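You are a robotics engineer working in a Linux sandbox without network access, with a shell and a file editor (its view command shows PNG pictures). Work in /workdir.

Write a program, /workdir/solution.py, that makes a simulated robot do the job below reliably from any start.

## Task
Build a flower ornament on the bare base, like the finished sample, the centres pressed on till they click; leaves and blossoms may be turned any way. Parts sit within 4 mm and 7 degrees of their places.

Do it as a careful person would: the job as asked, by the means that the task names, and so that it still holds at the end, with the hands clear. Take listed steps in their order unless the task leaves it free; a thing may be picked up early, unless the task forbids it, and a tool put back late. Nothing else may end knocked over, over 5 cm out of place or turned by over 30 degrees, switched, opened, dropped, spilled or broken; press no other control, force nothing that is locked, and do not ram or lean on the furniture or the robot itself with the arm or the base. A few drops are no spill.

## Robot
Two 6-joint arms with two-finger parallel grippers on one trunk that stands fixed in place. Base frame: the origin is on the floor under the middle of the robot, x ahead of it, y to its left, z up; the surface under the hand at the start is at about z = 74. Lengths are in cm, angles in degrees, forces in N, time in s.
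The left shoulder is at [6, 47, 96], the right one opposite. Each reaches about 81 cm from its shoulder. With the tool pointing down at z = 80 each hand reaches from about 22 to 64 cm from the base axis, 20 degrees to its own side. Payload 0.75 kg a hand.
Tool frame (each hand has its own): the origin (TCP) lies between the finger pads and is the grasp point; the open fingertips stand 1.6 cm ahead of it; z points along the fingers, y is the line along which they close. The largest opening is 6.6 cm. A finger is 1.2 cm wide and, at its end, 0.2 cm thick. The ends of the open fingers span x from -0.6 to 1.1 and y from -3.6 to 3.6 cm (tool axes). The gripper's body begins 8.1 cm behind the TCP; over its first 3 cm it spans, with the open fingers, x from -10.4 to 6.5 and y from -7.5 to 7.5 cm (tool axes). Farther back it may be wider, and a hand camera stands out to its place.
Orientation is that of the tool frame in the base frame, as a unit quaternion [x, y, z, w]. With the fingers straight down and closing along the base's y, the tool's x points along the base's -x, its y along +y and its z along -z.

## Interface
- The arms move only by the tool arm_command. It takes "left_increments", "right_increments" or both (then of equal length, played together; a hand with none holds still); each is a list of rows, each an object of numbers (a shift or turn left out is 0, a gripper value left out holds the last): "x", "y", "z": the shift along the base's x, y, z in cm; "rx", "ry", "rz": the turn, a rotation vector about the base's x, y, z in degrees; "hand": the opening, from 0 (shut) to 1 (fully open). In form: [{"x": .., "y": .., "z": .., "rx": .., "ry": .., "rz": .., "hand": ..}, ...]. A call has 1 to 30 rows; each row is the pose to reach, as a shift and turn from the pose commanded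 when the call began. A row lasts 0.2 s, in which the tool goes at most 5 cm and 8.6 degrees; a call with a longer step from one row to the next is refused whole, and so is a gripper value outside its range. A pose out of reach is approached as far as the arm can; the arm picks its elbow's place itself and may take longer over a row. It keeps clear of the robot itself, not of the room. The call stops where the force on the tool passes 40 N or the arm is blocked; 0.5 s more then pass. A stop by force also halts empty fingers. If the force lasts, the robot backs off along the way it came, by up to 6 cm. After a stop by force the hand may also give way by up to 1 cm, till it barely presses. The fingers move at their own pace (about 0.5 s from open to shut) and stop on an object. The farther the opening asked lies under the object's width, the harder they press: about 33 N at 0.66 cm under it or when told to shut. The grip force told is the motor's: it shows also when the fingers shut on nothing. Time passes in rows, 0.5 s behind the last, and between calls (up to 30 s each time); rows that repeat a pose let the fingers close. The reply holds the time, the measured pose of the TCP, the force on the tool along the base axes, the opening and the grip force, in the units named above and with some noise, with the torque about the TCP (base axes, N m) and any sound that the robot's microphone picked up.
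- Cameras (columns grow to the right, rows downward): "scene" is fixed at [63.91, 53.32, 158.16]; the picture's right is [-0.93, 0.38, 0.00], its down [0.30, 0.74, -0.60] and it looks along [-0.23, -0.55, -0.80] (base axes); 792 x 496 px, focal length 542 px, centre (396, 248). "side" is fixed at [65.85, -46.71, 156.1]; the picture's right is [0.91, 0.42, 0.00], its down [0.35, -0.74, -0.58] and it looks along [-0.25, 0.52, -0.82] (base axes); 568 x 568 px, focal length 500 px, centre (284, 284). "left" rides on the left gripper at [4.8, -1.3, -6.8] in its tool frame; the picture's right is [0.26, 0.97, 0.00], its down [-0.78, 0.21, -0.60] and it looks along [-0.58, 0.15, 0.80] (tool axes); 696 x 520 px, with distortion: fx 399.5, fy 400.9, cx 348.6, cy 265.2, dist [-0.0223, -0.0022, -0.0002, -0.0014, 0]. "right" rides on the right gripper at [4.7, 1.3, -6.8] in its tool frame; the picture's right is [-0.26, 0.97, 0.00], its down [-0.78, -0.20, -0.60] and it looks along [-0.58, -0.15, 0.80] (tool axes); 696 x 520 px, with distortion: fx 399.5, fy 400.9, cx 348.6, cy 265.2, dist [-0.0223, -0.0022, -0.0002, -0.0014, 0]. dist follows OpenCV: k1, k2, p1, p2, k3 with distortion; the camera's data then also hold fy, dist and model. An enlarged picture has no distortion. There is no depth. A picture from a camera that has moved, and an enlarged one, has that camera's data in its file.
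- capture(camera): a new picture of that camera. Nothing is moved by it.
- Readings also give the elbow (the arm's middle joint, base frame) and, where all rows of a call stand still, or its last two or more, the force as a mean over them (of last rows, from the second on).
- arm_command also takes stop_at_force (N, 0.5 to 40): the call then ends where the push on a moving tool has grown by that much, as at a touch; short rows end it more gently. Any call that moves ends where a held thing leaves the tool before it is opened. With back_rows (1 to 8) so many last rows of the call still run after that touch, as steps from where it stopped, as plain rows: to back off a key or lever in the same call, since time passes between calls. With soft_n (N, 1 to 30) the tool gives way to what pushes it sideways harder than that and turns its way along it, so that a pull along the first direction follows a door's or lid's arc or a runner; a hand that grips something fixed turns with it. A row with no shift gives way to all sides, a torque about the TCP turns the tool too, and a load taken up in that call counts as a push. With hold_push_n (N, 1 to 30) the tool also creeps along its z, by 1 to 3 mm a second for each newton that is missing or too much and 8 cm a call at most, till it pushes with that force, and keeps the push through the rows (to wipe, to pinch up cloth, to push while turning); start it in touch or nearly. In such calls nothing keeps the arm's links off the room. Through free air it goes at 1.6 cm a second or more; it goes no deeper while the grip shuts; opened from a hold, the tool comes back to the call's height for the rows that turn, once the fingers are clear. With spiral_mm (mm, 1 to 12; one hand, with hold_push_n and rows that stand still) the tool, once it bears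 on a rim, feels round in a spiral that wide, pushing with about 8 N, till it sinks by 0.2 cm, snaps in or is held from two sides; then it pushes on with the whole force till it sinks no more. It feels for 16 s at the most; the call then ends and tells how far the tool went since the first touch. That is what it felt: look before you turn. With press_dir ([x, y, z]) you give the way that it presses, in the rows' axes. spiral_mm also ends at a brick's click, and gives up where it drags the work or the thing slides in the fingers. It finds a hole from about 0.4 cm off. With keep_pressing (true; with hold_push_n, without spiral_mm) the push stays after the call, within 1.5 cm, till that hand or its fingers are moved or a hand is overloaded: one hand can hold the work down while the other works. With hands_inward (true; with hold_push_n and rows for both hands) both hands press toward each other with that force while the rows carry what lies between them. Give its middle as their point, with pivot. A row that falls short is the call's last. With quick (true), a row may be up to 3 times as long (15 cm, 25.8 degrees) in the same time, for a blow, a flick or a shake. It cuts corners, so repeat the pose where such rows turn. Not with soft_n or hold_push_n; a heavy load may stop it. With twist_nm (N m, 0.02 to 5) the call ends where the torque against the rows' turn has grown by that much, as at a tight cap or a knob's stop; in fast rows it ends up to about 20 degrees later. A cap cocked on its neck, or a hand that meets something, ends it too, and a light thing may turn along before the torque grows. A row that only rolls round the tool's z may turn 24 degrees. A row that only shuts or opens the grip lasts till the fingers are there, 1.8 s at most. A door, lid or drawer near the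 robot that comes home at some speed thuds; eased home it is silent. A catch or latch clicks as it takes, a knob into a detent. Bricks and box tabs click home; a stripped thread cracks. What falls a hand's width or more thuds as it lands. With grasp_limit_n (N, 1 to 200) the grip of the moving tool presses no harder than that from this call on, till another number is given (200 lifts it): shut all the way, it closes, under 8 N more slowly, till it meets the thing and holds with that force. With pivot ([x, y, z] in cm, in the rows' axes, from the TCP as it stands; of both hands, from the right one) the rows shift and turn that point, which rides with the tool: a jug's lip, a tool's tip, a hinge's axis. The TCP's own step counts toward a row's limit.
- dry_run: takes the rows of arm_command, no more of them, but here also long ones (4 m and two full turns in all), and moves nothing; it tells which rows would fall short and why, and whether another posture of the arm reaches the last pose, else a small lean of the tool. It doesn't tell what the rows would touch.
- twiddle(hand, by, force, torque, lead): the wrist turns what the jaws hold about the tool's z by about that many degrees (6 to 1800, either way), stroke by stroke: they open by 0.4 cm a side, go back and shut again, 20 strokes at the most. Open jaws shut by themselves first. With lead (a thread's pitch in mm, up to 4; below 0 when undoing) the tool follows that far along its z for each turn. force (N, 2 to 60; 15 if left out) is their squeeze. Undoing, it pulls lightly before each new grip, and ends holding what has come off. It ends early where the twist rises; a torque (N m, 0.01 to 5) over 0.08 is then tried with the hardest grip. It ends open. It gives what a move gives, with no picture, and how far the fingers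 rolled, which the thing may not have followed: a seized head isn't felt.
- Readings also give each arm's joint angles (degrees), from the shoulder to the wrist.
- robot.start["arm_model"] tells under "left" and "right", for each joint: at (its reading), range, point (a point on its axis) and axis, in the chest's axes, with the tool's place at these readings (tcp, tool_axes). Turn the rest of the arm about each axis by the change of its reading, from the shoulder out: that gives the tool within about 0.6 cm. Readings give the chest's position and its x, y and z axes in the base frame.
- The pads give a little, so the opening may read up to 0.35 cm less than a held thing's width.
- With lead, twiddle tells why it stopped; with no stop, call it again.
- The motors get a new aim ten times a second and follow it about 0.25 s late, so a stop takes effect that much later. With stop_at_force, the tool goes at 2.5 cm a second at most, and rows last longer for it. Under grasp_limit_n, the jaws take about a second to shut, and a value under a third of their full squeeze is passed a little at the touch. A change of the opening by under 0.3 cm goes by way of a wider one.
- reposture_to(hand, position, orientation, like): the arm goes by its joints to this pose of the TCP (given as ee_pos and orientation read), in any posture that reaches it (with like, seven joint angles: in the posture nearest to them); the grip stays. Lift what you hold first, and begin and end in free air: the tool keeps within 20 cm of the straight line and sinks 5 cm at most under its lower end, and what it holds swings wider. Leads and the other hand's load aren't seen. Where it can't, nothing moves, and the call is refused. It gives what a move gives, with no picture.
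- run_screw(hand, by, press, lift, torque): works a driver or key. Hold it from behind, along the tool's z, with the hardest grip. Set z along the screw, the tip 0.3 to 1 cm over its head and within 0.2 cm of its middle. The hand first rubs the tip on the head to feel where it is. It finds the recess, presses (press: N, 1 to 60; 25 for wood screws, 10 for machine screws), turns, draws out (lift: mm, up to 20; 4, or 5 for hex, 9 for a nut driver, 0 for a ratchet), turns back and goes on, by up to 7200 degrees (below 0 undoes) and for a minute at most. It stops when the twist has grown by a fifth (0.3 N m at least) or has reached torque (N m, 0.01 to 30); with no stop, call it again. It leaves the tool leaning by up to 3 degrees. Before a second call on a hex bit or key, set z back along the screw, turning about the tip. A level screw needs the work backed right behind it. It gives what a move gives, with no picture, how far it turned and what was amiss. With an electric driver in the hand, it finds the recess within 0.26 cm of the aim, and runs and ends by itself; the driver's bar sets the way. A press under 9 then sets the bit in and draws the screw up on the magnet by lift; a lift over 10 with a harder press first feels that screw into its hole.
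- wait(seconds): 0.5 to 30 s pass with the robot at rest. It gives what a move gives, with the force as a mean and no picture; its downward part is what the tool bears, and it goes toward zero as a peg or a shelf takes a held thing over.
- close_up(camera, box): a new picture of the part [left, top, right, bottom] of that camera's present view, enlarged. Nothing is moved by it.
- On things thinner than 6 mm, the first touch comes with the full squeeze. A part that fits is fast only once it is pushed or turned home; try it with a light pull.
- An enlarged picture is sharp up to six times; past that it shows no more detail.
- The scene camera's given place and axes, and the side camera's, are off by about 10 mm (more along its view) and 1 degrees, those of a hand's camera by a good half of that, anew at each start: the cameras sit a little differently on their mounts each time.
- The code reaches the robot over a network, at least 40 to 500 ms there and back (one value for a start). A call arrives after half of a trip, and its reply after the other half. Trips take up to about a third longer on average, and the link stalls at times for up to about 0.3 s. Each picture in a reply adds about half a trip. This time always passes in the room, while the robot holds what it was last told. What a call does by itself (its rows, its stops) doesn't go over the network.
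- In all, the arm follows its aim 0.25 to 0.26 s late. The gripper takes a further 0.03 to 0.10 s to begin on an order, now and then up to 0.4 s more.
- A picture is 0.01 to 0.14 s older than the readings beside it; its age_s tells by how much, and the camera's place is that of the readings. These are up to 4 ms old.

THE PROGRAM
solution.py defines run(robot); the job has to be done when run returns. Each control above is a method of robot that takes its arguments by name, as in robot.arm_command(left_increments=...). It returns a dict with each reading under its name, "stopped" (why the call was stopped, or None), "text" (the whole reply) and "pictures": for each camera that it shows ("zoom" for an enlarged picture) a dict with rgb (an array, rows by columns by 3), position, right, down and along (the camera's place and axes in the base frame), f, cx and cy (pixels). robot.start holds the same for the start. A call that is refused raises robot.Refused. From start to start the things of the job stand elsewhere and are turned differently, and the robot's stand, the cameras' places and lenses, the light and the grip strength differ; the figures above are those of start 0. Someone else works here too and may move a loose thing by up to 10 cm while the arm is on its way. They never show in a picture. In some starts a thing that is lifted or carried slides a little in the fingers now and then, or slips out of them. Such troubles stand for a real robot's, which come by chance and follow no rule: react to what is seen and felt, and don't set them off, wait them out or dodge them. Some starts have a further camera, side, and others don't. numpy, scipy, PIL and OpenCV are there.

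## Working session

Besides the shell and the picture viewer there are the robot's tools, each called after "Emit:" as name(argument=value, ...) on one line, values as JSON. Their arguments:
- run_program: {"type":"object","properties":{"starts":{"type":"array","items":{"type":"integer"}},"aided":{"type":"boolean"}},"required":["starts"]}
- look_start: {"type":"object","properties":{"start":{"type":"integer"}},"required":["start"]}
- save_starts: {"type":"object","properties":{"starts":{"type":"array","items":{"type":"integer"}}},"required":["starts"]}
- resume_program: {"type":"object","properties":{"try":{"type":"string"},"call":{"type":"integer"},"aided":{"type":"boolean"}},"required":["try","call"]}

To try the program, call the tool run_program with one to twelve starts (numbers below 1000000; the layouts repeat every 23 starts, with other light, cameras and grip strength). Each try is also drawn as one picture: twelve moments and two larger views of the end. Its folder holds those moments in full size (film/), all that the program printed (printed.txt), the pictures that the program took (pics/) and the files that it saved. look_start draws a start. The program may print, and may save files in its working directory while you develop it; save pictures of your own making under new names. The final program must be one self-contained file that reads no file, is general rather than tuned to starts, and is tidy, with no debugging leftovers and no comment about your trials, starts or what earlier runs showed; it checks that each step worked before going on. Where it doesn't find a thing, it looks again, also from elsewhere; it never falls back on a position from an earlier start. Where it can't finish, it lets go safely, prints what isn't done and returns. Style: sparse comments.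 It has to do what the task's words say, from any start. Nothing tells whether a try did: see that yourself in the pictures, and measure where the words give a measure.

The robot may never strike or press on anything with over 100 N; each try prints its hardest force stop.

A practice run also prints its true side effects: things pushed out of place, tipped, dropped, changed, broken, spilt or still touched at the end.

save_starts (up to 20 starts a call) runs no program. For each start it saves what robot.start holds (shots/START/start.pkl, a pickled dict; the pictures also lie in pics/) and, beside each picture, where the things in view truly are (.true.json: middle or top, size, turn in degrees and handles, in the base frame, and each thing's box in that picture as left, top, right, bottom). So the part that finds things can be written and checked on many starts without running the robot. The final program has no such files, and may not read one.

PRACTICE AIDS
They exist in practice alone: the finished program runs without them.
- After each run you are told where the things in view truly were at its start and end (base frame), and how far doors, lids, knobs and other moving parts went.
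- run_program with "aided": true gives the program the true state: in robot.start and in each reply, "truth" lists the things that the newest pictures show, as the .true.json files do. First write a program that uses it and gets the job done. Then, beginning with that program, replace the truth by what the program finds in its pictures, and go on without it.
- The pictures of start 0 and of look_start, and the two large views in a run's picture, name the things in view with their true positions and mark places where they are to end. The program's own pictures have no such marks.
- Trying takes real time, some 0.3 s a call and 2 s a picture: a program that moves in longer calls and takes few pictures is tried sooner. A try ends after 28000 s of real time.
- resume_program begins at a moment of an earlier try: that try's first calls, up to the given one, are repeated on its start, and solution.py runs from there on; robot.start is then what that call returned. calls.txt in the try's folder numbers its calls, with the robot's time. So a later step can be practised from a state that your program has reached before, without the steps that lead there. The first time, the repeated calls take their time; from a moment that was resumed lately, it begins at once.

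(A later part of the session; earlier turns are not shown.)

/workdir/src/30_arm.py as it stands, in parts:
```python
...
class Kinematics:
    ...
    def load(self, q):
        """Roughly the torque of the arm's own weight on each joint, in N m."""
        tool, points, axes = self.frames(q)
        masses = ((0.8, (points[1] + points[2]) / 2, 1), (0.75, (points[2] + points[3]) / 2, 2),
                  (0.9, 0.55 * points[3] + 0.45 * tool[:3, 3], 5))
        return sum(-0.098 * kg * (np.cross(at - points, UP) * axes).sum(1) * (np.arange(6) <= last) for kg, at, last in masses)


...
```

View /workdir/v.png

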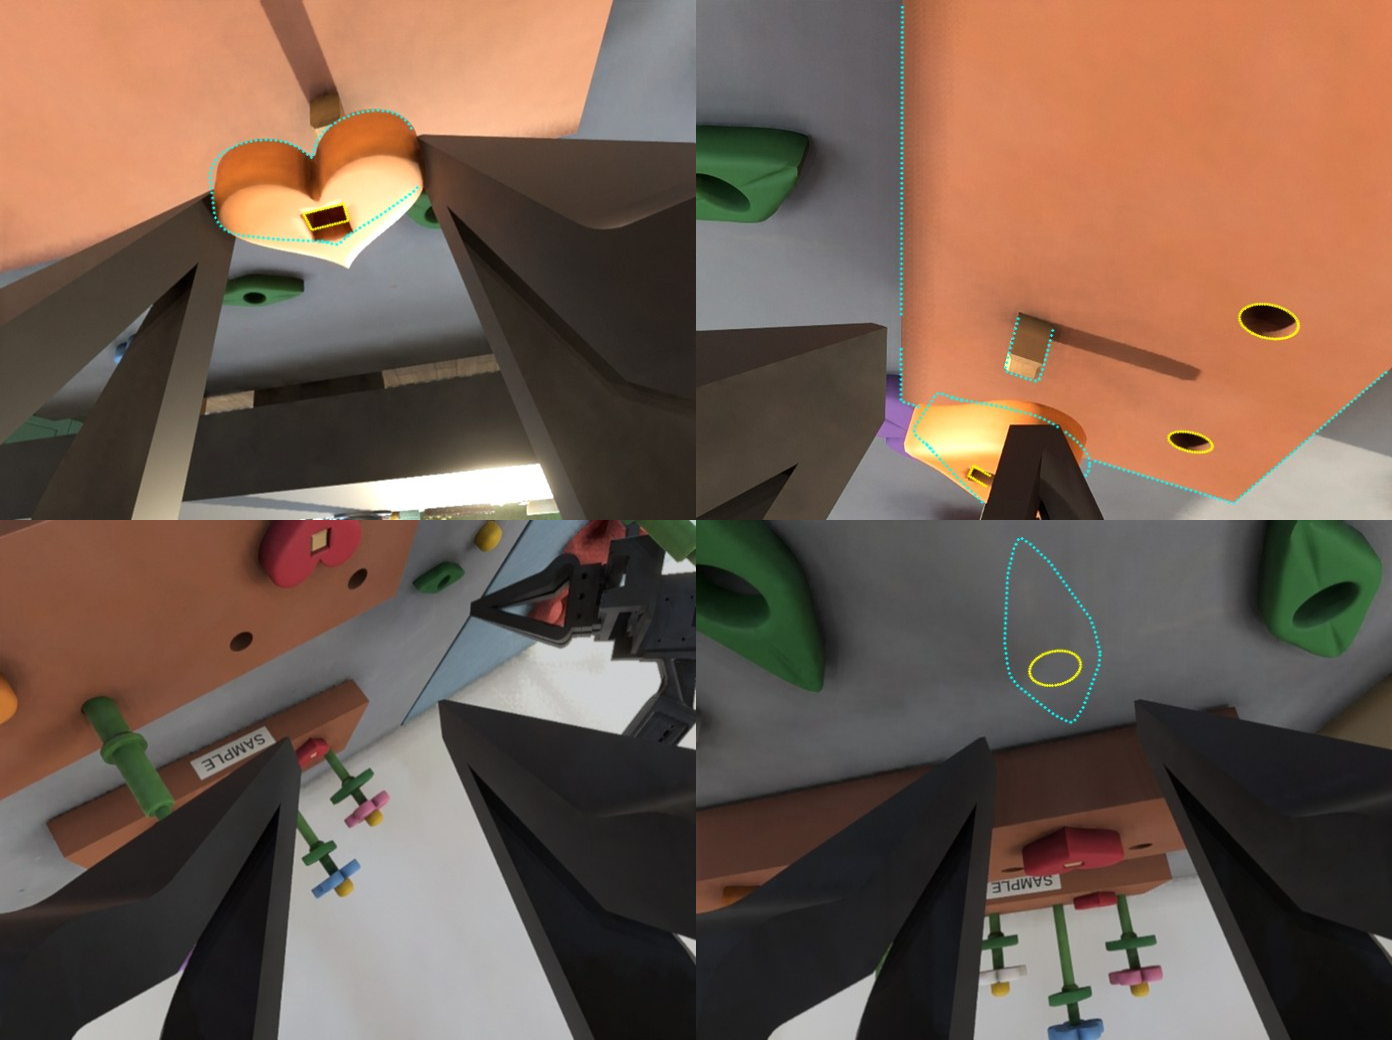

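```bash
cd /workdir && cat > t60.py <<'E'
import pickle,sys,numpy as np
f=open(sys.argv[1]+'/rec.pkl','rb'); pickle.load(f); i=0
a,b=int(sys.argv[2]),int(sys.argv[3])
while True:
    try: name,kw,r=pickle.load(f)
    except EOFError: break
    i+=1
    if a<=i<=b:
        print('---',i,name,{k:(len(v) if isinstance(v,list) and 'incr' in k else v) for k,v in kw.items()})
        for k,v in kw.items():
            if 'incr' in k:
                for row in v[::max(1,len(v)//10)]+v[-1:]: print('   ',{q:round(x,1) for q,x in row.items()})
        print('\n'.join(l for l in r['text'].splitlines() if not l.startswith(('chest','left_torque','right_torque')))[:1300] if name!='close_up' else '')
E
python3 t60.py runs/029_start80 140 149
```

```text
--- 140 arm_command {'right_increments': 6}
    {'x': 0.1, 'y': 0.1, 'z': -0.1, 'rx': -0.0, 'ry': -0.0, 'rz': -0.0}
    {'x': 0.1, 'y': 0.1, 'z': -0.4, 'rx': 0.0, 'ry': 0.0, 'rz': 0.0}
    {'x': 0.1, 'y': 0.1, 'z': -0.7, 'rx': 0.0, 'ry': 0.0, 'rz': 0.0}
    {'x': 0.1, 'y': 0.1, 'z': -1.0, 'rx': 0.0, 'ry': 0.0, 'rz': 0.1}
    {'x': 0.1, 'y': 0.1, 'z': -1.3, 'rx': 0.1, 'ry': 0.0, 'rz': 0.1}
    {'x': 0.1, 'y': 0.1, 'z': -1.3, 'rx': 0.1, 'ry': 0.0, 'rz': 0.1}
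    {'x': 0.1, 'y': 0.1, 'z': -1.3, 'rx': 0.1, 'ry': 0.0, 'rz': 0.1}
time: 289.7
left_ee_pos: [64.85, 16.3, 78.72]
left_orientation: [0.35, 0.855, -0.132, 0.358]
left_contact_force: [1.1, -0.5, -1.1]
left_opening: 0.02
left_grip_force: 17.3
left_joint angles: [23.6, 53.4, 0.0, 69.3, 44.2, 19.1, -58.2]
left_elbow: [31.02, 35.75, 109.05]
right_ee_pos: [56.72, -7.94, 82.62]
right_orientation: [-0.223, 0.77, 0.143, 0.581]
right_contact_force: [-3.3, -2.6, 2.3]
right_opening: 1.08
right_grip_force: 21.9
right_joint angles: [40.8, 48.0, 0.0, 93.1, 18.1, -35.6, -14.2]
right_elbow: [26.13, -29.54, 111.78]
right joints allow a turn about the tool's z of: [190.0, -160.0]
--- 141 arm_command {'right_increments': 4}
    {'x': -0.0, 'y': 0.0, 'z': -0.0, 'rx': 0.0, 'ry': 0.0, 'rz': 0.0}
    {'x': -0.0, 'y': 0.0, 'z': -0.3, 'rx': 0.0, 'ry': 0.0, 'rz': 0.0}
    {'x': -0.0, 'y': 0.0, 'z': -0.6, 'rx': 0.0, 'ry': 0.0, 'rz': 0.0}
    {'x': -0.0, 'y': 0.0, 'z': -0.6, 'rx': 0.0, 'ry': 0.0, 'rz': 0.0}
    {'x': -0.0, 'y': 0.0, 'z': -0.6, 'rx': 0.0, 'ry': 0.0, 'rz': 0.0}
time: 291.3
left_ee_pos: [64.85, 16.3, 78.74]
left_orientation: [0.35, 0.855, -0.132, 0.358]
left_contact_force: [0.3, -0.6, -1.0]
left_opening: 0.02
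left_grip_force: 16.7
left_joint angles: [23.6, 53.4, 0.0, 69.3, 44.2, 19.1, -58.2]
left_elbow: [31.02, 35.75, 109.05]
right_ee_pos: [56.7, -7.94, 82.27]
right_orientation: [-0.222, 0.768, 0.143, 0.583]
right_contact_force: [-2.3, -2.9, 3.4]
right_opening: 1.08
right_grip_force: 21.9
right_joint angles: [40.9, 48.6, 0.0, 93.0, 17.8, -36.4, -13.8]
right_elbow: [26.04, -29.61, 111.41]
right joints allow a turn about the tool's z of: [180.0, -160.0]
--- 142 arm_command {'right_increments': 1, 'grasp_limit_n': 200}
    {'x': 0.0, 'y': 0.0, 'z': 0.0, 'rx': 0.0, 'ry': 0.0, 'rz': 0.0, 'hand': 0.4}
    {'x': 0.0, 'y': 0.0, 'z': 0.0, 'rx': 0.0, 'ry': 0.0, 'rz': 0.0, 'hand': 0.4}
time: 292.5
left_ee_pos: [64.85, 16.31, 78.75]
left_orientation: [0.35, 0.855, -0.132, 0.358]
left_contact_force: [1.9, -0.6, -1.2]
left_mean force: [1.08, -0.29, -0.9]
left_opening: 0.02
left_grip_force: 17.8
left_joint angles: [23.6, 53.4, 0.0, 69.3, 44.2, 19.1, -58.2]
left_elbow: [31.02, 35.75, 109.05]
right_ee_pos: [56.65, -7.83, 82.18]
right_orientation: [-0.225, 0.769, 0.145, 0.581]
right_contact_force: [-1.1, -1.9, 1.4]
right_mean force: [-2.17, -2.08, 2.04]
right_opening: 2.58
right_grip_force: 0.1
right_joint angles: [40.9, 48.7, 0.0, 93.0, 17.3, -36.2, -13.5]
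right_elbow: [25.85, -29.59, 111.31]
right joints allow a turn about the tool's z of: [180.0, -160.0]
--- 143 arm_command {'right_increments': 10}
    {'x': -0.1, 'y': 0.1, 'z': 1.1, 'rx': -0.6, 'ry': -0.2, 'rz': 0.3}
    {'x': -0.1, 'y': 0.1, 'z': 1.1, 'rx': -0.6, 'ry': -0.2, 'rz': 0.3}
    {'x': -0.1, 'y': 0.1, 'z': 1.7, 'rx': -0.6, 'ry': -0.2, 'rz': 0.2}
    {'x': -0.1, 'y': 0.1, 'z': 2.3, 'rx': -0.6, 'ry': -0.2, 'rz': 0.2}
    {'x': -0.1, 'y': 0.0, 'z': 2.8, 'rx': -0.6, 'ry': -0.3, 'rz': 0.2}
    {'x': -0.1, 'y': 0.0, 'z': 3.4, 'rx': -0.7, 'ry': -0.3, 'rz': 0.1}
    {'x': -0.1, 'y': -0.0, 'z': 4.0, 'rx': -0.7, 'ry': -0.3, 'rz': 0.1}
    {'x': -0.1, 'y': -0.0, 'z': 4.6, 'rx': -0.7, 'ry': -0.3, 'rz': 0.0}
    {'x': -0.1, 'y': -0.1, 'z': 5.2, 'rx': -0.8, 'ry': -0.4, 'rz': 0.0}
    {'x': -0.1, 'y': -0.1, 'z': 5.2, 'rx': -0.8, 'ry': -0.4, 'rz': 0.0}
    {'x': -0.1, 'y': -0.1, 'z': 5.2, 'rx': -0.8, 'ry': -0.4, 'rz': 0.0}
time: 295.3
left_ee_pos: [64.88, 16.34, 78.76]
left_orientation: [0.35, 0.855, -0.133, 0.359]
left_contact_force: [1.4, -0.8, -0.8]
left_opening: 0.02
left_grip_force: 17.4
left_joint angles: [23.6, 53.4, 0.0, 69.3, 44.2, 19.1, -58.2]
left_elbow: [31.02, 35.75, 109.05]
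right_ee_pos: [56.73, -7.79, 86.06]
right_orientation: [-0.226, 0.772, 0.143, 0.576]
right_contact_force: [2.3, 1.6, -3.6]
right_opening: 2.58
right_grip_force: 0.1
right_joint angles: [40.9, 42.9, 0.0, 94.1, 20.0, -31.1, -16.5]
right_elbow: [24.95, -30.88, 113.92]
right joints allow a turn about the tool's z of: [190.0, -160.0]
--- 144 close_up {'camera': 'right', 'box': [0, 0, 661, 494]}

--- 145 close_up {'camera': 'side', 'box': [266, 291, 388, 413]}

--- 146 arm_command {'right_increments': 29}
    {'x': 0.2, 'y': -0.1, 'z': 2.7, 'rx': -0.3, 'ry': -0.2, 'rz': -0.6, 'hand': 0.6}
    {'x': -0.0, 'y': -0.4, 'z': 8.0, 'rx': -0.4, 'ry': -0.3, 'rz': -0.7, 'hand': 0.6}
    {'x': -1.3, 'y': 0.9, 'z': 6.7, 'rx': 2.5, 'ry': 5.7, 'rz': 1.0, 'hand': 0.6}
    {'x': -4.0, 'y': 2.9, 'z': 4.0, 'rx': 6.9, 'ry': 18.2, 'rz': 2.6, 'hand': 0.6}
    {'x': -6.9, 'y': 4.1, 'z': 1.4, 'rx': 9.5, 'ry': 30.9, 'rz': 1.5, 'hand': 0.6}
    {'x': -9.8, 'y': 4.5, 'z': -1.1, 'rx': 10.7, 'ry': 42.9, 'rz': -2.5, 'hand': 0.6}
    {'x': -12.5, 'y': 4.1, 'z': -3.4, 'rx': 10.7, 'ry': 53.4, 'rz': -9.4, 'hand': 0.6}
    {'x': -15.0, 'y': 3.1, 'z': -5.3, 'rx': 10.0, 'ry': 61.8, 'rz': -19.0, 'hand': 0.6}
    {'x': -17.1, 'y': 1.4, 'z': -6.8, 'rx': 9.2, 'ry': 67.3, 'rz': -30.8, 'hand': 0.6}
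    {'x': -18.8, 'y': -0.6, 'z': -7.8, 'rx': 8.9, 'ry': 69.5, 'rz': -44.2, 'hand': 0.6}
    {'x': -20.2, 'y': -2.9, 'z': -8.2, 'rx': 9.7, 'ry': 67.9, 'rz': -58.5, 'hand': 0.6}
    {'x': -21.1, 'y': -5.3, 'z': -8.1, 'rx': 12.0, 'ry': 62.6, 'rz': -72.7, 'hand': 0.6}
    {'x': -21.8, 'y': -7.6, 'z': -7.3, 'rx': 16.3, 'ry': 53.7, 'rz': -85.8, 'hand': 0.6}
    {'x': -22.1, 'y': -9.8, 'z': -5.9, 'rx': 22.8, 'ry': 41.8, 'rz': -96.7, 'hand': 0.6}
    {'x': -22.1, 'y': -9.8, 'z': -5.9, 'rx': 22.8, 'ry': 41.8, 'rz': -96.7, 'hand': 0.6}
    {'x': -22.1, 'y': -9.8, 'z': -5.9, 'rx': 22.8, 'ry': 41.8, 'rz': -96.7, 'hand': 0.6}
time: 310.4
left_ee_pos: [64.91, 16.34, 78.9]
left_orientation: [0.349, 0.855, -0.133, 0.36]
left_contact_force: [0.8, 0.0, -0.3]
left_opening: 0.02
left_grip_force: 17.3
left_joint angles: [23.5, 53.3, 0.0, 69.3, 44.2, 19.1, -58.2]
left_elbow: [31.13, 35.88, 109.54]
right_ee_pos: [49.51, -3.87, 87.89]
right_orientation: [-0.134, 0.884, 0.263, 0.363]
right_contact_force: [-1.4, -0.3, 0.5]
right_opening: 3.66
right_grip_force: 0.1
right_joint angles: [44.8, 33.0, 0.0, 94.1, 32.8, -0.4, -5.3]
right_elbow: [21.2, -31.71, 118.04]
right hand out of reach, approached as far as the arm can: row 10 (row 10: the arm can't take that pose from this posture; short by 1.5 cm and 5.0 degrees)
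right joints allow a turn about the tool's z of: [300.0, -230.0]
--- 147 close_up {'camera': 'right', 'box': [0, 0, 696, 520]}

--- 148 arm_command {'left_increments': 30}
    {'x': 0.6, 'y': 1.2, 'z': 0.0, 'rx': -0.0, 'ry': -0.0, 'rz': 1.1}
    {'x': 0.9, 'y': 1.1, 'z': 1.3, 'rx': -0.5, 'ry': -1.1, 'rz': 1.1}
    {'x': 1.4, 'y': 0.9, 'z': 4.0, 'rx': -1.4, 'ry': -3.2, 'rz': 1.2}
    {'x': 1.6, 'y': 0.8, 'z': 5.4, 'rx': -1.8, 'ry': -4.3, 'rz': 1.2}
    {'x': 1.9, 'y': 0.7, 'z': 8.1, 'rx': -2.7, 'ry': -6.4, 'rz': 1.2}
    {'x': 2.0, 'y': 0.6, 'z': 9.5, 'rx': -3.1, 'ry': -7.4, 'rz': 1.2}
    {'x': -5.4, 'y': 0.3, 'z': 17.7, 'rx': -3.1, 'ry': 0.6, 'rz': -4.4}
    {'x': -14.1, 'y': 2.8, 'z': 23.9, 'rx': 0.7, 'ry': 9.1, 'rz': -6.0}
    {'x': -23.3, 'y': 7.8, 'z': 27.9, 'rx': 7.1, 'ry': 17.0, 'rz': -2.9}
    {'x': -32.4, 'y': 14.5, 'z': 30.1, 'rx': 14.5, 'ry': 23.5, 'rz': 5.1}
    {'x': -38.2, 'y': 19.5, 'z': 30.7, 'rx': 19.2, 'ry': 27.0, 'rz': 13.0}
time: 318.0
left_ee_pos: [27.53, 35.6, 111.4]
left_orientation: [0.268, 0.956, -0.025, 0.112]
left_contact_force: [1.5, -0.8, 1.8]
left_opening: 0.02
left_grip_force: 16.8
left_joint angles: [27.8, -29.5, 0.0, 108.4, 0.1, 88.0, -3.5]
left_elbow: [-2.58, 51.67, 124.82]
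right_ee_pos: [49.5, -3.75, 88.05]
right_orientation: [-0.133, 0.883, 0.265, 0.363]
right_contact_force: [-0.3, -0.3, -0.8]
right_opening: 3.66
right_grip_force: 0.2
right_joint angles: [44.9, 32.9, 0.0, 94.0, 33.1, -0.3, -5.5]
right_elbow: [21.2, -31.71, 118.04]
left joints allow a turn about the tool's z of: [170.0, -170.0]
--- 149 arm_command {'left_increments': 11}
    {'x': -2.8, 'y': 2.6, 'z': 0.0, 'rx': 3.1, 'ry': 1.0, 'rz': 4.2}
    {'x': -2.8, 'y': 2.6, 'z': 0.0, 'rx': 3.1, 'ry': 1.0, 'rz': 4.2}
    {'x': -3.1, 'y': 2.8, 'z': -0.8, 'rx': 3.8, 'ry': 2.3, 'rz': 4.2}
    {'x': -3.1, 'y': 2.8, 'z': -0.8, 'rx': 3.8, 'ry': 2.3, 'rz': 4.2}
    {'x': -3.4, 'y': 2.9, 'z': -1.6, 'rx': 4.5, 'ry': 3.5, 'rz': 4.2}
    {'x': -3.4, 'y': 2.9, 'z': -1.6, 'rx': 4.5, 'ry': 3.5, 'rz': 4.2}
    {'x': -3.8, 'y': 3.1, 'z': -2.4, 'rx': 5.3, 'ry': 4.7, 'rz': 4.1}
    {'x': -3.8, 'y': 3.1, 'z': -2.4, 'rx': 5.3, 'ry': 4.7, 'rz': 4.1}
    {'x': -4.1, 'y': 3.3, 'z': -3.2, 'rx': 6.0, 'ry': 6.0, 'rz': 4.1}
    {'x': -4.1, 'y': 3.3, 'z': -3.2, 'rx': 6.0, 'ry': 6.0, 'rz': 4.1}
    {'x': -4.5, 'y': 3.5, 'z': -4.0, 'rx': 6.8, 'ry': 7.2, 'rz': 4.1}
    {'x': -4.5, 'y': 3.5, 'z': -4.0, 'rx': 6.8, 'ry': 7.2, 'rz': 4.1}
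time: 321.0
left_ee_pos: [22.95, 39.1, 107.5]
left_orientation: [0.237, 0.971, 0.02, 0.039]
left_contact_force: [1.5, -0.8, 1.5]
left_opening: 0.02
left_grip_force: 17.4
left_joint angles: [28.7, -35.2, 0.0, 118.6, -3.4, 92.9, 0.9]
left_elbow: [-4.87, 52.79, 124.04]
right_ee_pos: [49.5, -3.72, 88.09]
right_orientation: [-0.134, 0.883, 0.266, 0.364]
right_contact_force: [-0.1, -0.7, 0.3]
right_opening: 3.66
right_grip_force: 0.0
right_joint angles: [44.9, 32.9, 0.0, 93.9, 33.5, -0.3, -5.9]
right_elbow: [21.2, -31.71, 118.04]
left joints allow a turn about the tool's z of: [170.0, -170.0]
```

```bash
cd /workdir && cat > t61.py <<'E'
import pickle,sys,glob,numpy as np
tot=cross=0
for d in sorted(sum([glob.glob(g) for g in sys.argv[1:]],[])):
    try: f=open(d+'/rec.pkl','rb'); last=pickle.load(f)
    except Exception as e: continue
    i=0
    while True:
        try: name,kw,r=pickle.load(f)
        except Exception: break
        i+=1
        if name!='arm_command': continue
        tot+=1
        h='left' if 'left_increments' in kw else 'right'
        a,b=np.array(last[h+'_joint angles']),np.array(r[h+'_joint angles'])
        c=a[5]*b[5]<0; cross+=c
        odd=[l for l in r['text'].splitlines() if ('reach' in l or 'short' in l or 'block' in l)]
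        if odd: print(d[5:],i,len(kw[h+'_increments']),a[4:],b[4:],odd[0][45:190])
        last=r
print(tot,cross)
E
python3 t61.py 'runs/02[5-9]_*'
```

```text
025_start34 403 6 [ 12.9  31.8 -24.9] [ 13.   31.7 -24.8]  the arm can: row 4 (row 4: the arm would meet the robot's body; short by 0.6 cm and 0.0 degrees)
025_start34 404 3 [ 13.   31.7 -24.8] [ 13.   31.6 -24.8]  the arm can: row 2 (row 2: the arm would meet the robot's body; short by 0.4 cm and 0.0 degrees)
025_start34 405 7 [ 13.   31.6 -24.8] [ 14.5  30.4 -26.2]  the arm can: row 4 (row 4: the arm would meet the robot's body; short by 0.6 cm and 0.0 degrees)
025_start34 406 7 [ 14.5  30.4 -26.2] [ 13.9  30.  -25.8]  the arm can: row 5 (row 5: the arm would meet the robot's body; short by 0.5 cm and 0.0 degrees)
025_start34 407 7 [ 13.9  30.  -25.8] [ 14.5  30.1 -26.2]  the arm can: row 5 (row 5: the arm would meet the robot's body; short by 0.7 cm and 0.0 degrees)
025_start34 408 7 [ 14.5  30.1 -26.2] [ 14.1  29.8 -26. ]  the arm can: row 5 (row 5: the arm would meet the robot's body; short by 0.5 cm and 0.0 degrees)
025_start34 409 7 [ 14.1  29.8 -26. ] [ 13.7  29.7 -25.7]  the arm can: row 4 (row 4: the arm would meet the robot's body; short by 0.4 cm and 0.0 degrees)
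025_start34 410 5 [ 13.7  29.7 -25.7] [ 14.2  29.7 -26.2]  the arm can: row 4 (row 4: the arm would meet the robot's body; short by 0.7 cm and 0.0 degrees)
025_start40 559 2 [ 43.4  53.5 -75.5] [ 43.4  53.6 -75.5]  the arm can: row 1 (row 1: joint 2 at its end (1 is at the shoulder); short by 0.4 cm and 0.0 degrees)
025_start40 562 2 [ 43.1  53.6 -74.7] [ 43.1  53.6 -74.7]  the arm can: row 1 (row 1: joint 2 at its end (1 is at the shoulder); short by 0.4 cm and 0.0 degrees)
025_start43 580 20 [ -3.7 -19.7  -1.7] [  7.1  -0.8 -13.6] the arm can: row 5 (row 5: the arm can't take that pose from this posture; short by 1.6 cm and 1.0 degrees)
026_start27 61 3 [  3.6 -20.5  -3.8] [  3.8 -20.4  -3.8]  the arm can: row 1 (row 1: joint 2 at its end (1 is at the shoulder); short by 1.0 cm and 1.0 degrees)
026_start27 62 3 [  3.8 -20.4  -3.8] [  3.9 -20.5  -4.2]  the arm can: row 1 (row 1: joint 2 at its end (1 is at the shoulder); short by 1.8 cm and 1.0 degrees)
026_start27 63 3 [  3.9 -20.5  -4.2] [  2.9 -21.   -3.5]  the arm can: row 1 (row 1: joint 2 at its end (1 is at the shoulder); short by 2.0 cm and 1.0 degrees)
026_start27 64 3 [  2.9 -21.   -3.5] [  3.1 -21.4  -3.5]  the arm can: row 1 (row 1: joint 2 at its end (1 is at the shoulder); short by 2.3 cm and 1.0 degrees)
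026_start27 65 3 [  3.1 -21.4  -3.5] [  3.  -21.1  -3.4]  the arm can: row 1 (row 1: joint 2 at its end (1 is at the shoulder); short by 0.4 cm and 0.0 degrees)
026_start3 101 3 [  1.1 -22.    0.3] [  0.2 -22.3   1.1] the arm can: row 1 (row 1: joint 2 at its end (1 is at the shoulder); short by 1.9 cm and 1.0 degrees)
026_start3 102 3 [  0.2 -22.3   1.1] [  0.3 -22.8   1.2] the arm can: row 1 (row 1: joint 2 at its end (1 is at the shoulder); short by 2.3 cm and 2.0 degrees)
026_start3 103 3 [  0.3 -22.8   1.2] [  0.6 -23.3   1.2] the arm can: row 1 (row 1: joint 2 at its end (1 is at the shoulder); short by 1.9 cm and 1.0 degrees)
026_start3 104 4 [  0.6 -23.3   1.2] [  0.6 -23.7   1.2] the arm can: row 1 (row 1: joint 2 at its end (1 is at the shoulder); short by 1.9 cm and 1.0 degrees)
026_start3 105 4 [  0.6 -23.7   1.2] [  0.8 -24.    0.9] the arm can: row 1 (row 1: joint 2 at its end (1 is at the shoulder); short by 2.5 cm and 2.0 degrees)
026_start3 106 3 [  0.8 -24.    0.9] [  1.  -24.1   0.8] the arm can: row 1 (row 1: joint 2 at its end (1 is at the shoulder); short by 1.0 cm and 0.0 degrees)
026_start3 116 3 [ -1.1 -18.3   0.4] [ -1.1 -18.3   0.4]  the arm can: row 1 (row 1: joint 2 at its end (1 is at the shoulder); short by 1.1 cm and 1.0 degrees)
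026_start3 117 3 [ -1.1 -18.3   0.4] [ -1.2 -18.3   0.4]  the arm can: row 1 (row 1: joint 2 at its end (1 is at the shoulder); short by 1.8 cm and 1.0 degrees)
026_start3 118 3 [ -1.2 -18.3   0.4] [ -1.4 -18.8   0.5]  the arm can: row 1 (row 1: joint 2 at its end (1 is at the shoulder); short by 1.8 cm and 1.0 degrees)
026_start3 119 4 [ -1.4 -18.8   0.5] [ -1.6 -19.4   0.8]  the arm can: row 1 (row 1: joint 2 at its end (1 is at the shoulder); short by 1.6 cm and 1.0 degrees)
026_start3 120 3 [ -1.6 -19.4   0.8] [ -1.6 -19.4   0.9]  the arm can: row 1 (row 1: joint 2 at its end (1 is at the shoulder); short by 0.5 cm and 1.0 degrees)
026_start3 137 8 [-40.2  30.7  53.4] [-40.8  30.5  54.1]  the arm can: row 5 (row 5: joint 2 at its end (1 is at the shoulder); short by 0.4 cm and 0.0 degrees)
026_start3 138 9 [-40.8  30.5  54.1] [-40.5  30.2  53.8]  the arm can: row 7 (row 7: joint 2 at its end (1 is at the shoulder); short by 0.3 cm and 0.0 degrees)
026_start3 139 9 [-40.5  30.2  53.8] [-41.2  30.   54.8]  the arm can: row 6 (row 6: joint 2 at its end (1 is at the shoulder); short by 0.4 cm and 0.0 degrees)
026_start3 140 10 [-41.2  30.   54.8] [-41.7  29.1  55.3]  the arm can: row 6 (row 6: joint 2 at its end (1 is at the shoulder); short by 0.4 cm and 0.0 degrees)
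026_start45 60 3 [  1.5 -18.3  -1. ] [  1.5 -18.3  -1. ] the arm can: row 1 (row 1: joint 2 at its end (1 is at the shoulder); short by 0.6 cm and 1.0 degrees)
026_start45 61 3 [  1.5 -18.3  -1. ] [  0.7 -19.    0.1] the arm can: row 1 (row 1: joint 2 at its end (1 is at the shoulder); short by 1.1 cm and 1.0 degrees)
026_start45 62 3 [  0.7 -19.    0.1] [  1.5 -19.2  -0.6] the arm can: row 1 (row 1: joint 2 at its end (1 is at the shoulder); short by 1.8 cm and 1.0 degrees)
026_start45 63 3 [  1.5 -19.2  -0.6] [  0.7 -19.5  -0.2] the arm can: row 1 (row 1: joint 2 at its end (1 is at the shoulder); short by 3.3 cm and 2.0 degrees)
026_start45 64 3 [  0.7 -19.5  -0.2] [  1.3 -19.5  -0.3] the arm can: row 1 (row 1: joint 2 at its end (1 is at the shoulder); short by 0.7 cm and 1.0 degrees)
026_start45 74 3 [  0.2 -18.5   4.7] [  0.7 -18.8   4.6]  the arm can: row 1 (row 1: joint 2 at its end (1 is at the shoulder); short by 1.1 cm and 1.0 degrees)
026_start45 75 3 [  0.7 -18.8   4.6] [  1.3 -19.7   4.3]  the arm can: row 1 (row 1: joint 2 at its end (1 is at the shoulder); short by 0.8 cm and 0.0 degrees)
026_start45 76 3 [  1.3 -19.7   4.3] [  0.9 -19.9   4.3]  the arm can: row 1 (row 1: joint 2 at its end (1 is at the shoulder); short by 1.9 cm and 2.0 degrees)
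026_start45 77 3 [  0.9 -19.9   4.3] [  0.7 -20.3   4.3]  the arm can: row 1 (row 1: joint 2 at its end (1 is at the shoulder); short by 2.4 cm and 2.0 degrees)
029_start80 146 29 [ 20.  -31.1 -16.5] [32.8 -0.4 -5.3]  the arm can: row 10 (row 10: the arm can't take that pose from this posture; short by 1.5 cm and 5.0 degrees)
029_start80 218 6 [ 13.9  32.  -25.3] [ 13.3  31.8 -24.8]  the arm can: row 3 (row 3: the arm would meet the robot's body; short by 0.4 cm and 0.0 degrees)
029_start80 219 6 [ 13.3  31.8 -24.8] [ 13.1  32.  -24.6]  the arm can: row 4 (row 4: the arm would meet the robot's body; short by 0.3 cm and 0.0 degrees)
029_start80 220 8 [ 13.1  32.  -24.6] [ 13.9  31.4 -25.2]  the arm can: row 4 (row 4: the arm would meet the robot's body; short by 0.3 cm and 0.0 degrees)
029_start80 221 8 [ 13.9  31.4 -25.2] [ 14.5  31.6 -25.6]  the arm can: row 4 (row 4: the arm would meet the robot's body; short by 0.6 cm and 0.0 degrees)
029_start80 222 7 [ 14.5  31.6 -25.6] [ 13.1  31.5 -25. ]  the arm can: row 6 (row 6: the arm would meet the robot's body; short by 0.3 cm and 0.0 degrees)
029_start80 223 8 [ 13.1  31.5 -25. ] [ 13.8  31.2 -25.7]  the arm can: row 4 (row 4: the arm would meet the robot's body; short by 0.7 cm and 0.0 degrees)
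029_start80 224 5 [ 13.8  31.2 -25.7] [ 14.1  30.9 -26. ]  the arm can: row 3 (row 3: the arm would meet the robot's body; short by 0.5 cm and 0.0 degrees)
029_start80 225 6 [ 14.1  30.9 -26. ] [ 13.2  31.2 -24.9]  the arm can: row 4 (row 4: the arm would meet the robot's body; short by 0.4 cm and 0.0 degrees)
029_start89 485 18 [ 22.1  40.3 -43.7] [-3.   0.8 -5.7] the arm can: row 13 (row 13: the arm can't take that pose from this posture; short by 1.6 cm and 1.0 degrees)
15555 61
```

```bash
cd /workdir && cat > t62.py <<'E'
import pickle,sys,glob,numpy as np
from scipy.spatial.transform import Rotation as Ro
out=[]
for d in sorted(sum([glob.glob(g) for g in sys.argv[1:]],[])):
    try: f=open(d+'/rec.pkl','rb'); last=pickle.load(f)
    except Exception as e: continue
    i=0
    while True:
        try: name,kw,r=pickle.load(f)
        except Exception: break
        i+=1
        if name!='arm_command': continue
        h='left' if 'left_increments' in kw else 'right'
        row=kw[h+'_increments'][-1]
        p=np.array(last[h+'_ee_pos'])+[row[k] for k in 'xyz']
        R=Ro.from_rotvec([row[k] for k in ('rx','ry','rz')],degrees=True)*Ro.from_quat(last[h+'_orientation'])
        if not r['stopped']: out.append((np.linalg.norm(p-r[h+'_ee_pos']),np.degrees((R.inv()*Ro.from_quat(r[h+'_orientation'])).magnitude()),d[5:],i,len(kw[h+'_increments']),'reach' in r['text']))
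        last=r
for k in (0,1):
    for o in sorted(out,key=lambda o:-o[k])[:14]: print('%.1f %.1f'%o[:2],*o[2:])
    print()
E
python3 t62.py 'runs/02[5-9]_*'; python3 t60.py runs/029_start89 485 489 | grep -vE "force|opening|elbow|orient|allow"; awk -F'[][ ]' '$2>=478 && $2<=495' runs/029_start89/log.txt | cut -c1-200
```

```text
25.1 26.5 025_start43 580 20 True
21.7 97.2 029_start80 146 29 True
14.1 6.9 029_start89 485 18 True
6.0 4.8 026_start27 88 8 False
6.0 5.3 026_start3 143 8 False
5.6 5.0 026_start45 122 8 False
5.0 3.2 026_start3 105 4 True
4.6 3.0 026_start3 104 4 True
4.5 4.2 026_start3 164 8 False
4.3 3.5 026_start27 68 22 False
4.3 3.2 028_start63 403 19 False
4.3 3.7 028_start52 388 21 False
4.2 3.9 026_start3 123 22 False
4.2 3.6 026_start45 67 22 False

21.7 97.2 029_start80 146 29 True
25.1 26.5 025_start43 580 20 True
14.1 6.9 029_start89 485 18 True
0.7 5.7 028_start49 89 30 False
1.5 5.7 028_start59 211 30 False
2.2 5.5 028_start63 263 27 False
0.9 5.4 025_start35 488 30 False
0.7 5.3 025_start44 410 30 False
6.0 5.3 026_start3 143 8 False
0.9 5.3 029_start70 441 30 False
1.6 5.2 029_start88 70 27 False
0.8 5.2 028_start59 376 30 False
1.6 5.0 025_start19 70 27 False
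5.6 5.0 026_start45 122 8 False

--- 485 arm_command {'left_increments': 18}
    {'x': 0.0, 'y': -0.1, 'z': 2.7, 'rx': -0.1, 'ry': 0.0, 'rz': -0.0, 'hand': 0.6}
    {'x': -0.1, 'y': 0.0, 'z': 5.3, 'rx': -0.2, 'ry': 0.0, 'rz': 0.1, 'hand': 0.6}
    {'x': -0.2, 'y': 0.3, 'z': 8.0, 'rx': -0.1, 'ry': -0.0, 'rz': 0.5, 'hand': 0.6}
    {'x': -0.2, 'y': 0.3, 'z': 8.0, 'rx': -0.1, 'ry': -0.0, 'rz': 0.5, 'hand': 0.6}
    {'x': -0.0, 'y': 2.1, 'z': 5.7, 'rx': 0.4, 'ry': 0.4, 'rz': 5.0, 'hand': 0.6}
    {'x': -0.2, 'y': 4.1, 'z': 3.4, 'rx': 0.8, 'ry': 0.6, 'rz': 9.2, 'hand': 0.6}
    {'x': -0.7, 'y': 6.3, 'z': 1.2, 'rx': 1.1, 'ry': 0.7, 'rz': 13.0, 'hand': 0.6}
    {'x': -1.5, 'y': 8.5, 'z': -1.0, 'rx': 1.4, 'ry': 0.7, 'rz': 16.5, 'hand': 0.6}
    {'x': -2.7, 'y': 10.9, 'z': -3.0, 'rx': 1.5, 'ry': 0.6, 'rz': 19.7, 'hand': 0.6}
    {'x': -4.2, 'y': 13.3, 'z': -4.9, 'rx': 1.5, 'ry': 0.5, 'rz': 22.4, 'hand': 0.6}
    {'x': -6.1, 'y': 15.8, 'z': -6.6, 'rx': 1.4, 'ry': 0.4, 'rz': 24.9, 'hand': 0.6}
    {'x': -8.3, 'y': 18.2, 'z': -8.2, 'rx': 1.0, 'ry': 0.4, 'rz': 27.1, 'hand': 0.6}
    {'x': -10.8, 'y': 20.6, 'z': -9.5, 'rx': 0.5, 'ry': 0.6, 'rz': 29.0, 'hand': 0.6}
    {'x': -13.5, 'y': 22.9, 'z': -10.7, 'rx': -0.2, 'ry': 0.9, 'rz': 30.6, 'hand': 0.6}
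    {'x': -16.5, 'y': 25.1, 'z': -11.7, 'rx': -1.2, 'ry': 1.5, 'rz': 32.1, 'hand': 0.6}
    {'x': -19.8, 'y': 27.2, 'z': -12.4, 'rx': -2.3, 'ry': 2.3, 'rz': 33.4, 'hand': 0.6}
    {'x': -19.8, 'y': 27.2, 'z': -12.4, 'rx': -2.3, 'ry': 2.3, 'rz': 33.4, 'hand': 0.6}
    {'x': -19.8, 'y': 27.2, 'z': -12.4, 'rx': -2.3, 'ry': 2.3, 'rz': 33.4, 'hand': 0.6}
    {'x': -19.8, 'y': 27.2, 'z': -12.4, 'rx': -2.3, 'ry': 2.3, 'rz': 33.4, 'hand': 0.6}
time: 826.5
left_ee_pos: [42.17, 23.6, 84.47]
left_joint angles: [32.9, 12.7, 0.0, 129.1, -3.0, 0.8, -5.7]
left hand out of reach, approached as far as the arm can: row 13 (row 13: the arm can't take that pose from this posture; short by 1.6 cm and 1.0 degrees)
right_ee_pos: [34.1, -2.92, 103.88]
right_joint angles: [60.0, 26.3, 0.0, 57.8, -6.5, 85.1, 35.1]
--- 486 close_up {'camera': 'left', 'box': [0, 0, 696, 520]}

--- 487 arm_command {'left_increments': 11}
    {'x': -0.6, 'y': 0.8, 'z': 2.0, 'rx': 1.6, 'ry': 2.4, 'rz': 0.9}
    {'x': -1.3, 'y': 1.8, 'z': 4.1, 'rx': 3.2, 'ry': 4.7, 'rz': 1.9}
    {'x': -2.4, 'y': 2.8, 'z': 6.3, 'rx': 4.7, 'ry': 7.1, 'rz': 2.8}
    {'x': -3.7, 'y': 4.0, 'z': 8.4, 'rx': 6.2, 'ry': 9.6, 'rz': 3.8}
    {'x': -5.2, 'y': 5.3, 'z': 10.6, 'rx': 7.6, 'ry': 12.0, 'rz': 4.8}
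    {'x': -7.0, 'y': 6.6, 'z': 12.7, 'rx': 9.0, 'ry': 14.5, 'rz': 5.8}
    {'x': -9.0, 'y': 8.1, 'z': 14.7, 'rx': 10.4, 'ry': 17.0, 'rz': 6.7}
    {'x': -11.2, 'y': 9.6, 'z': 16.7, 'rx': 11.7, 'ry': 19.6, 'rz': 7.6}
    {'x': -13.7, 'y': 11.2, 'z': 18.7, 'rx': 13.0, 'ry': 22.1, 'rz': 8.6}
    {'x': -16.3, 'y': 12.9, 'z': 20.5, 'rx': 14.3, 'ry': 24.7, 'rz': 9.4}
    {'x': -19.2, 'y': 14.6, 'z': 22.2, 'rx': 15.5, 'ry': 27.2, 'rz': 10.3}
    {'x': -19.2, 'y': 14.6, 'z': 22.2, 'rx': 15.5, 'ry': 27.2, 'rz': 10.3}
time: 829.7
left_ee_pos: [23.19, 38.19, 106.93]
left_joint angles: [29.3, -35.7, 0.0, 120.1, -2.1, 89.5, -2.6]
right_ee_pos: [34.06, -2.91, 103.93]
right_joint angles: [60.0, 26.2, 0.0, 57.8, -6.5, 85.1, 35.1]
--- 488 arm_command {'right_increments': 12}
    {'x': 0.5, 'y': -3.4, 'z': 1.4, 'rx': -0.8, 'ry': 0.7, 'rz': 0.0}
    {'x': 0.7, 'y': -6.8, 'z': 2.5, 'rx': -1.6, 'ry': 1.5, 'rz': 0.1}
    {'x': 0.6, 'y': -10.3, 'z': 3.5, 'rx': -2.2, 'ry': 2.4, 'rz': 0.2}
    {'x': 0.1, 'y': -13.7, 'z': 4.3, 'rx': -2.7, 'ry': 3.2, 'rz': 0.2}
    {'x': -0.6, 'y': -17.0, 'z': 4.8, 'rx': -3.2, 'ry': 4.1, 'rz': 0.4}
    {'x': -1.7, 'y': -20.1, 'z': 5.1, 'rx': -3.5, 'ry': 5.0, 'rz': 0.5}
    {'x': -3.0, 'y': -23.2, 'z': 5.2, 'rx': -3.8, 'ry': 5.9, 'rz': 0.7}
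    {'x': -4.5, 'y': -26.0, 'z': 5.0, 'rx': -3.9, 'ry': 6.9, 'rz': 0.8}
    {'x': -6.2, 'y': -28.6, 'z': 4.6, 'rx': -4.0, 'ry': 7.8, 'rz': 1.0}
    {'x': -8.1, 'y': -31.0, 'z': 4.0, 'rx': -3.9, 'ry': 8.7, 'rz': 1.3}
    {'x': -10.2, 'y': -33.1, 'z': 3.1, 'rx': -3.8, 'ry': 9.6, 'rz': 1.5}
    {'x': -12.3, 'y': -35.0, 'z': 2.1, 'rx': -3.5, 'ry': 10.4, 'rz': 1.7}
    {'x': -12.3, 'y': -35.0, 'z': 2.1, 'rx': -3.5, 'ry': 10.4, 'rz': 1.7}
time: 832.8
left_ee_pos: [23.13, 38.28, 107.09]
left_joint angles: [29.1, -35.8, 0.0, 119.8, -2.1, 89.9, -2.5]
right_ee_pos: [21.87, -37.83, 107.49]
right_joint angles: [27.0, -35.5, 0.0, 118.8, 2.9, 93.6, 1.5]
--- 489 close_up {'camera': 'scene', 'box': [422, 264, 792, 496]}

[478 815]   dip -0.50 [ 0.03 -0.07 -0.38] trim [-0.01 -0.07 -0.02] [ 0.8 -0.8  1.6]
[479 817]   dip -1.58 [-0.   -0.05 -1.65] trim [-0.01 -0.07 -0.02] [ 0.9 -1.   1.2]
[480 818]   dip -2.35 [ 0.11  0.04 -2.18] trim [-0.01 -0.07 -0.02] [0.4 0.3 5.4]
[484 822]   inspect 0.99 16.80 -0.09 lean [-0.21 -0.  ] [0. 0.] [ 0.98 13.71  1.   16.8 ]
[484 822] MOVE the green leaf [37.58 29.36 73.98] -1.62 left (346, 0.0, -0.15) 37 to the leaf on the 15.6 cm stem
[486 826]   locate leaf [37.58 29.36 73.98] -15.05 0.00 0.00 0.00 lean 0.06 anchor [0. 0. 0.]
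[486 826] FAILED the green leaf is not where it was taken to be
[489 833]   spot the green leaf [37.72 29.44 74.47] -15.38 0.41 15.81 1.00
[490 833]   spot the green leaf [37.77 29.49 74.55] -15.79 1.38 35.32 1.00
[490 833] MOVE the green leaf [37.73 29.47 74.03] -1.38 left (194, 0.0, -0.15) 32 to the leaf on the 15.6 cm stem
[492 839]   locate leaf [37.62 29.46 74.02] -14.79 0.99 13.68 0.99 lean 0.40 anchor [-0.03 -0.   -0.07]
[494 842]   locate leaf [37.62 29.48 74.02] -14.73 0.98 14.68 0.98 lean 0.61 anchor [-0.04  0.   -0.09]
[495 845]   at part [-0.03  0.08 -0.06]
```

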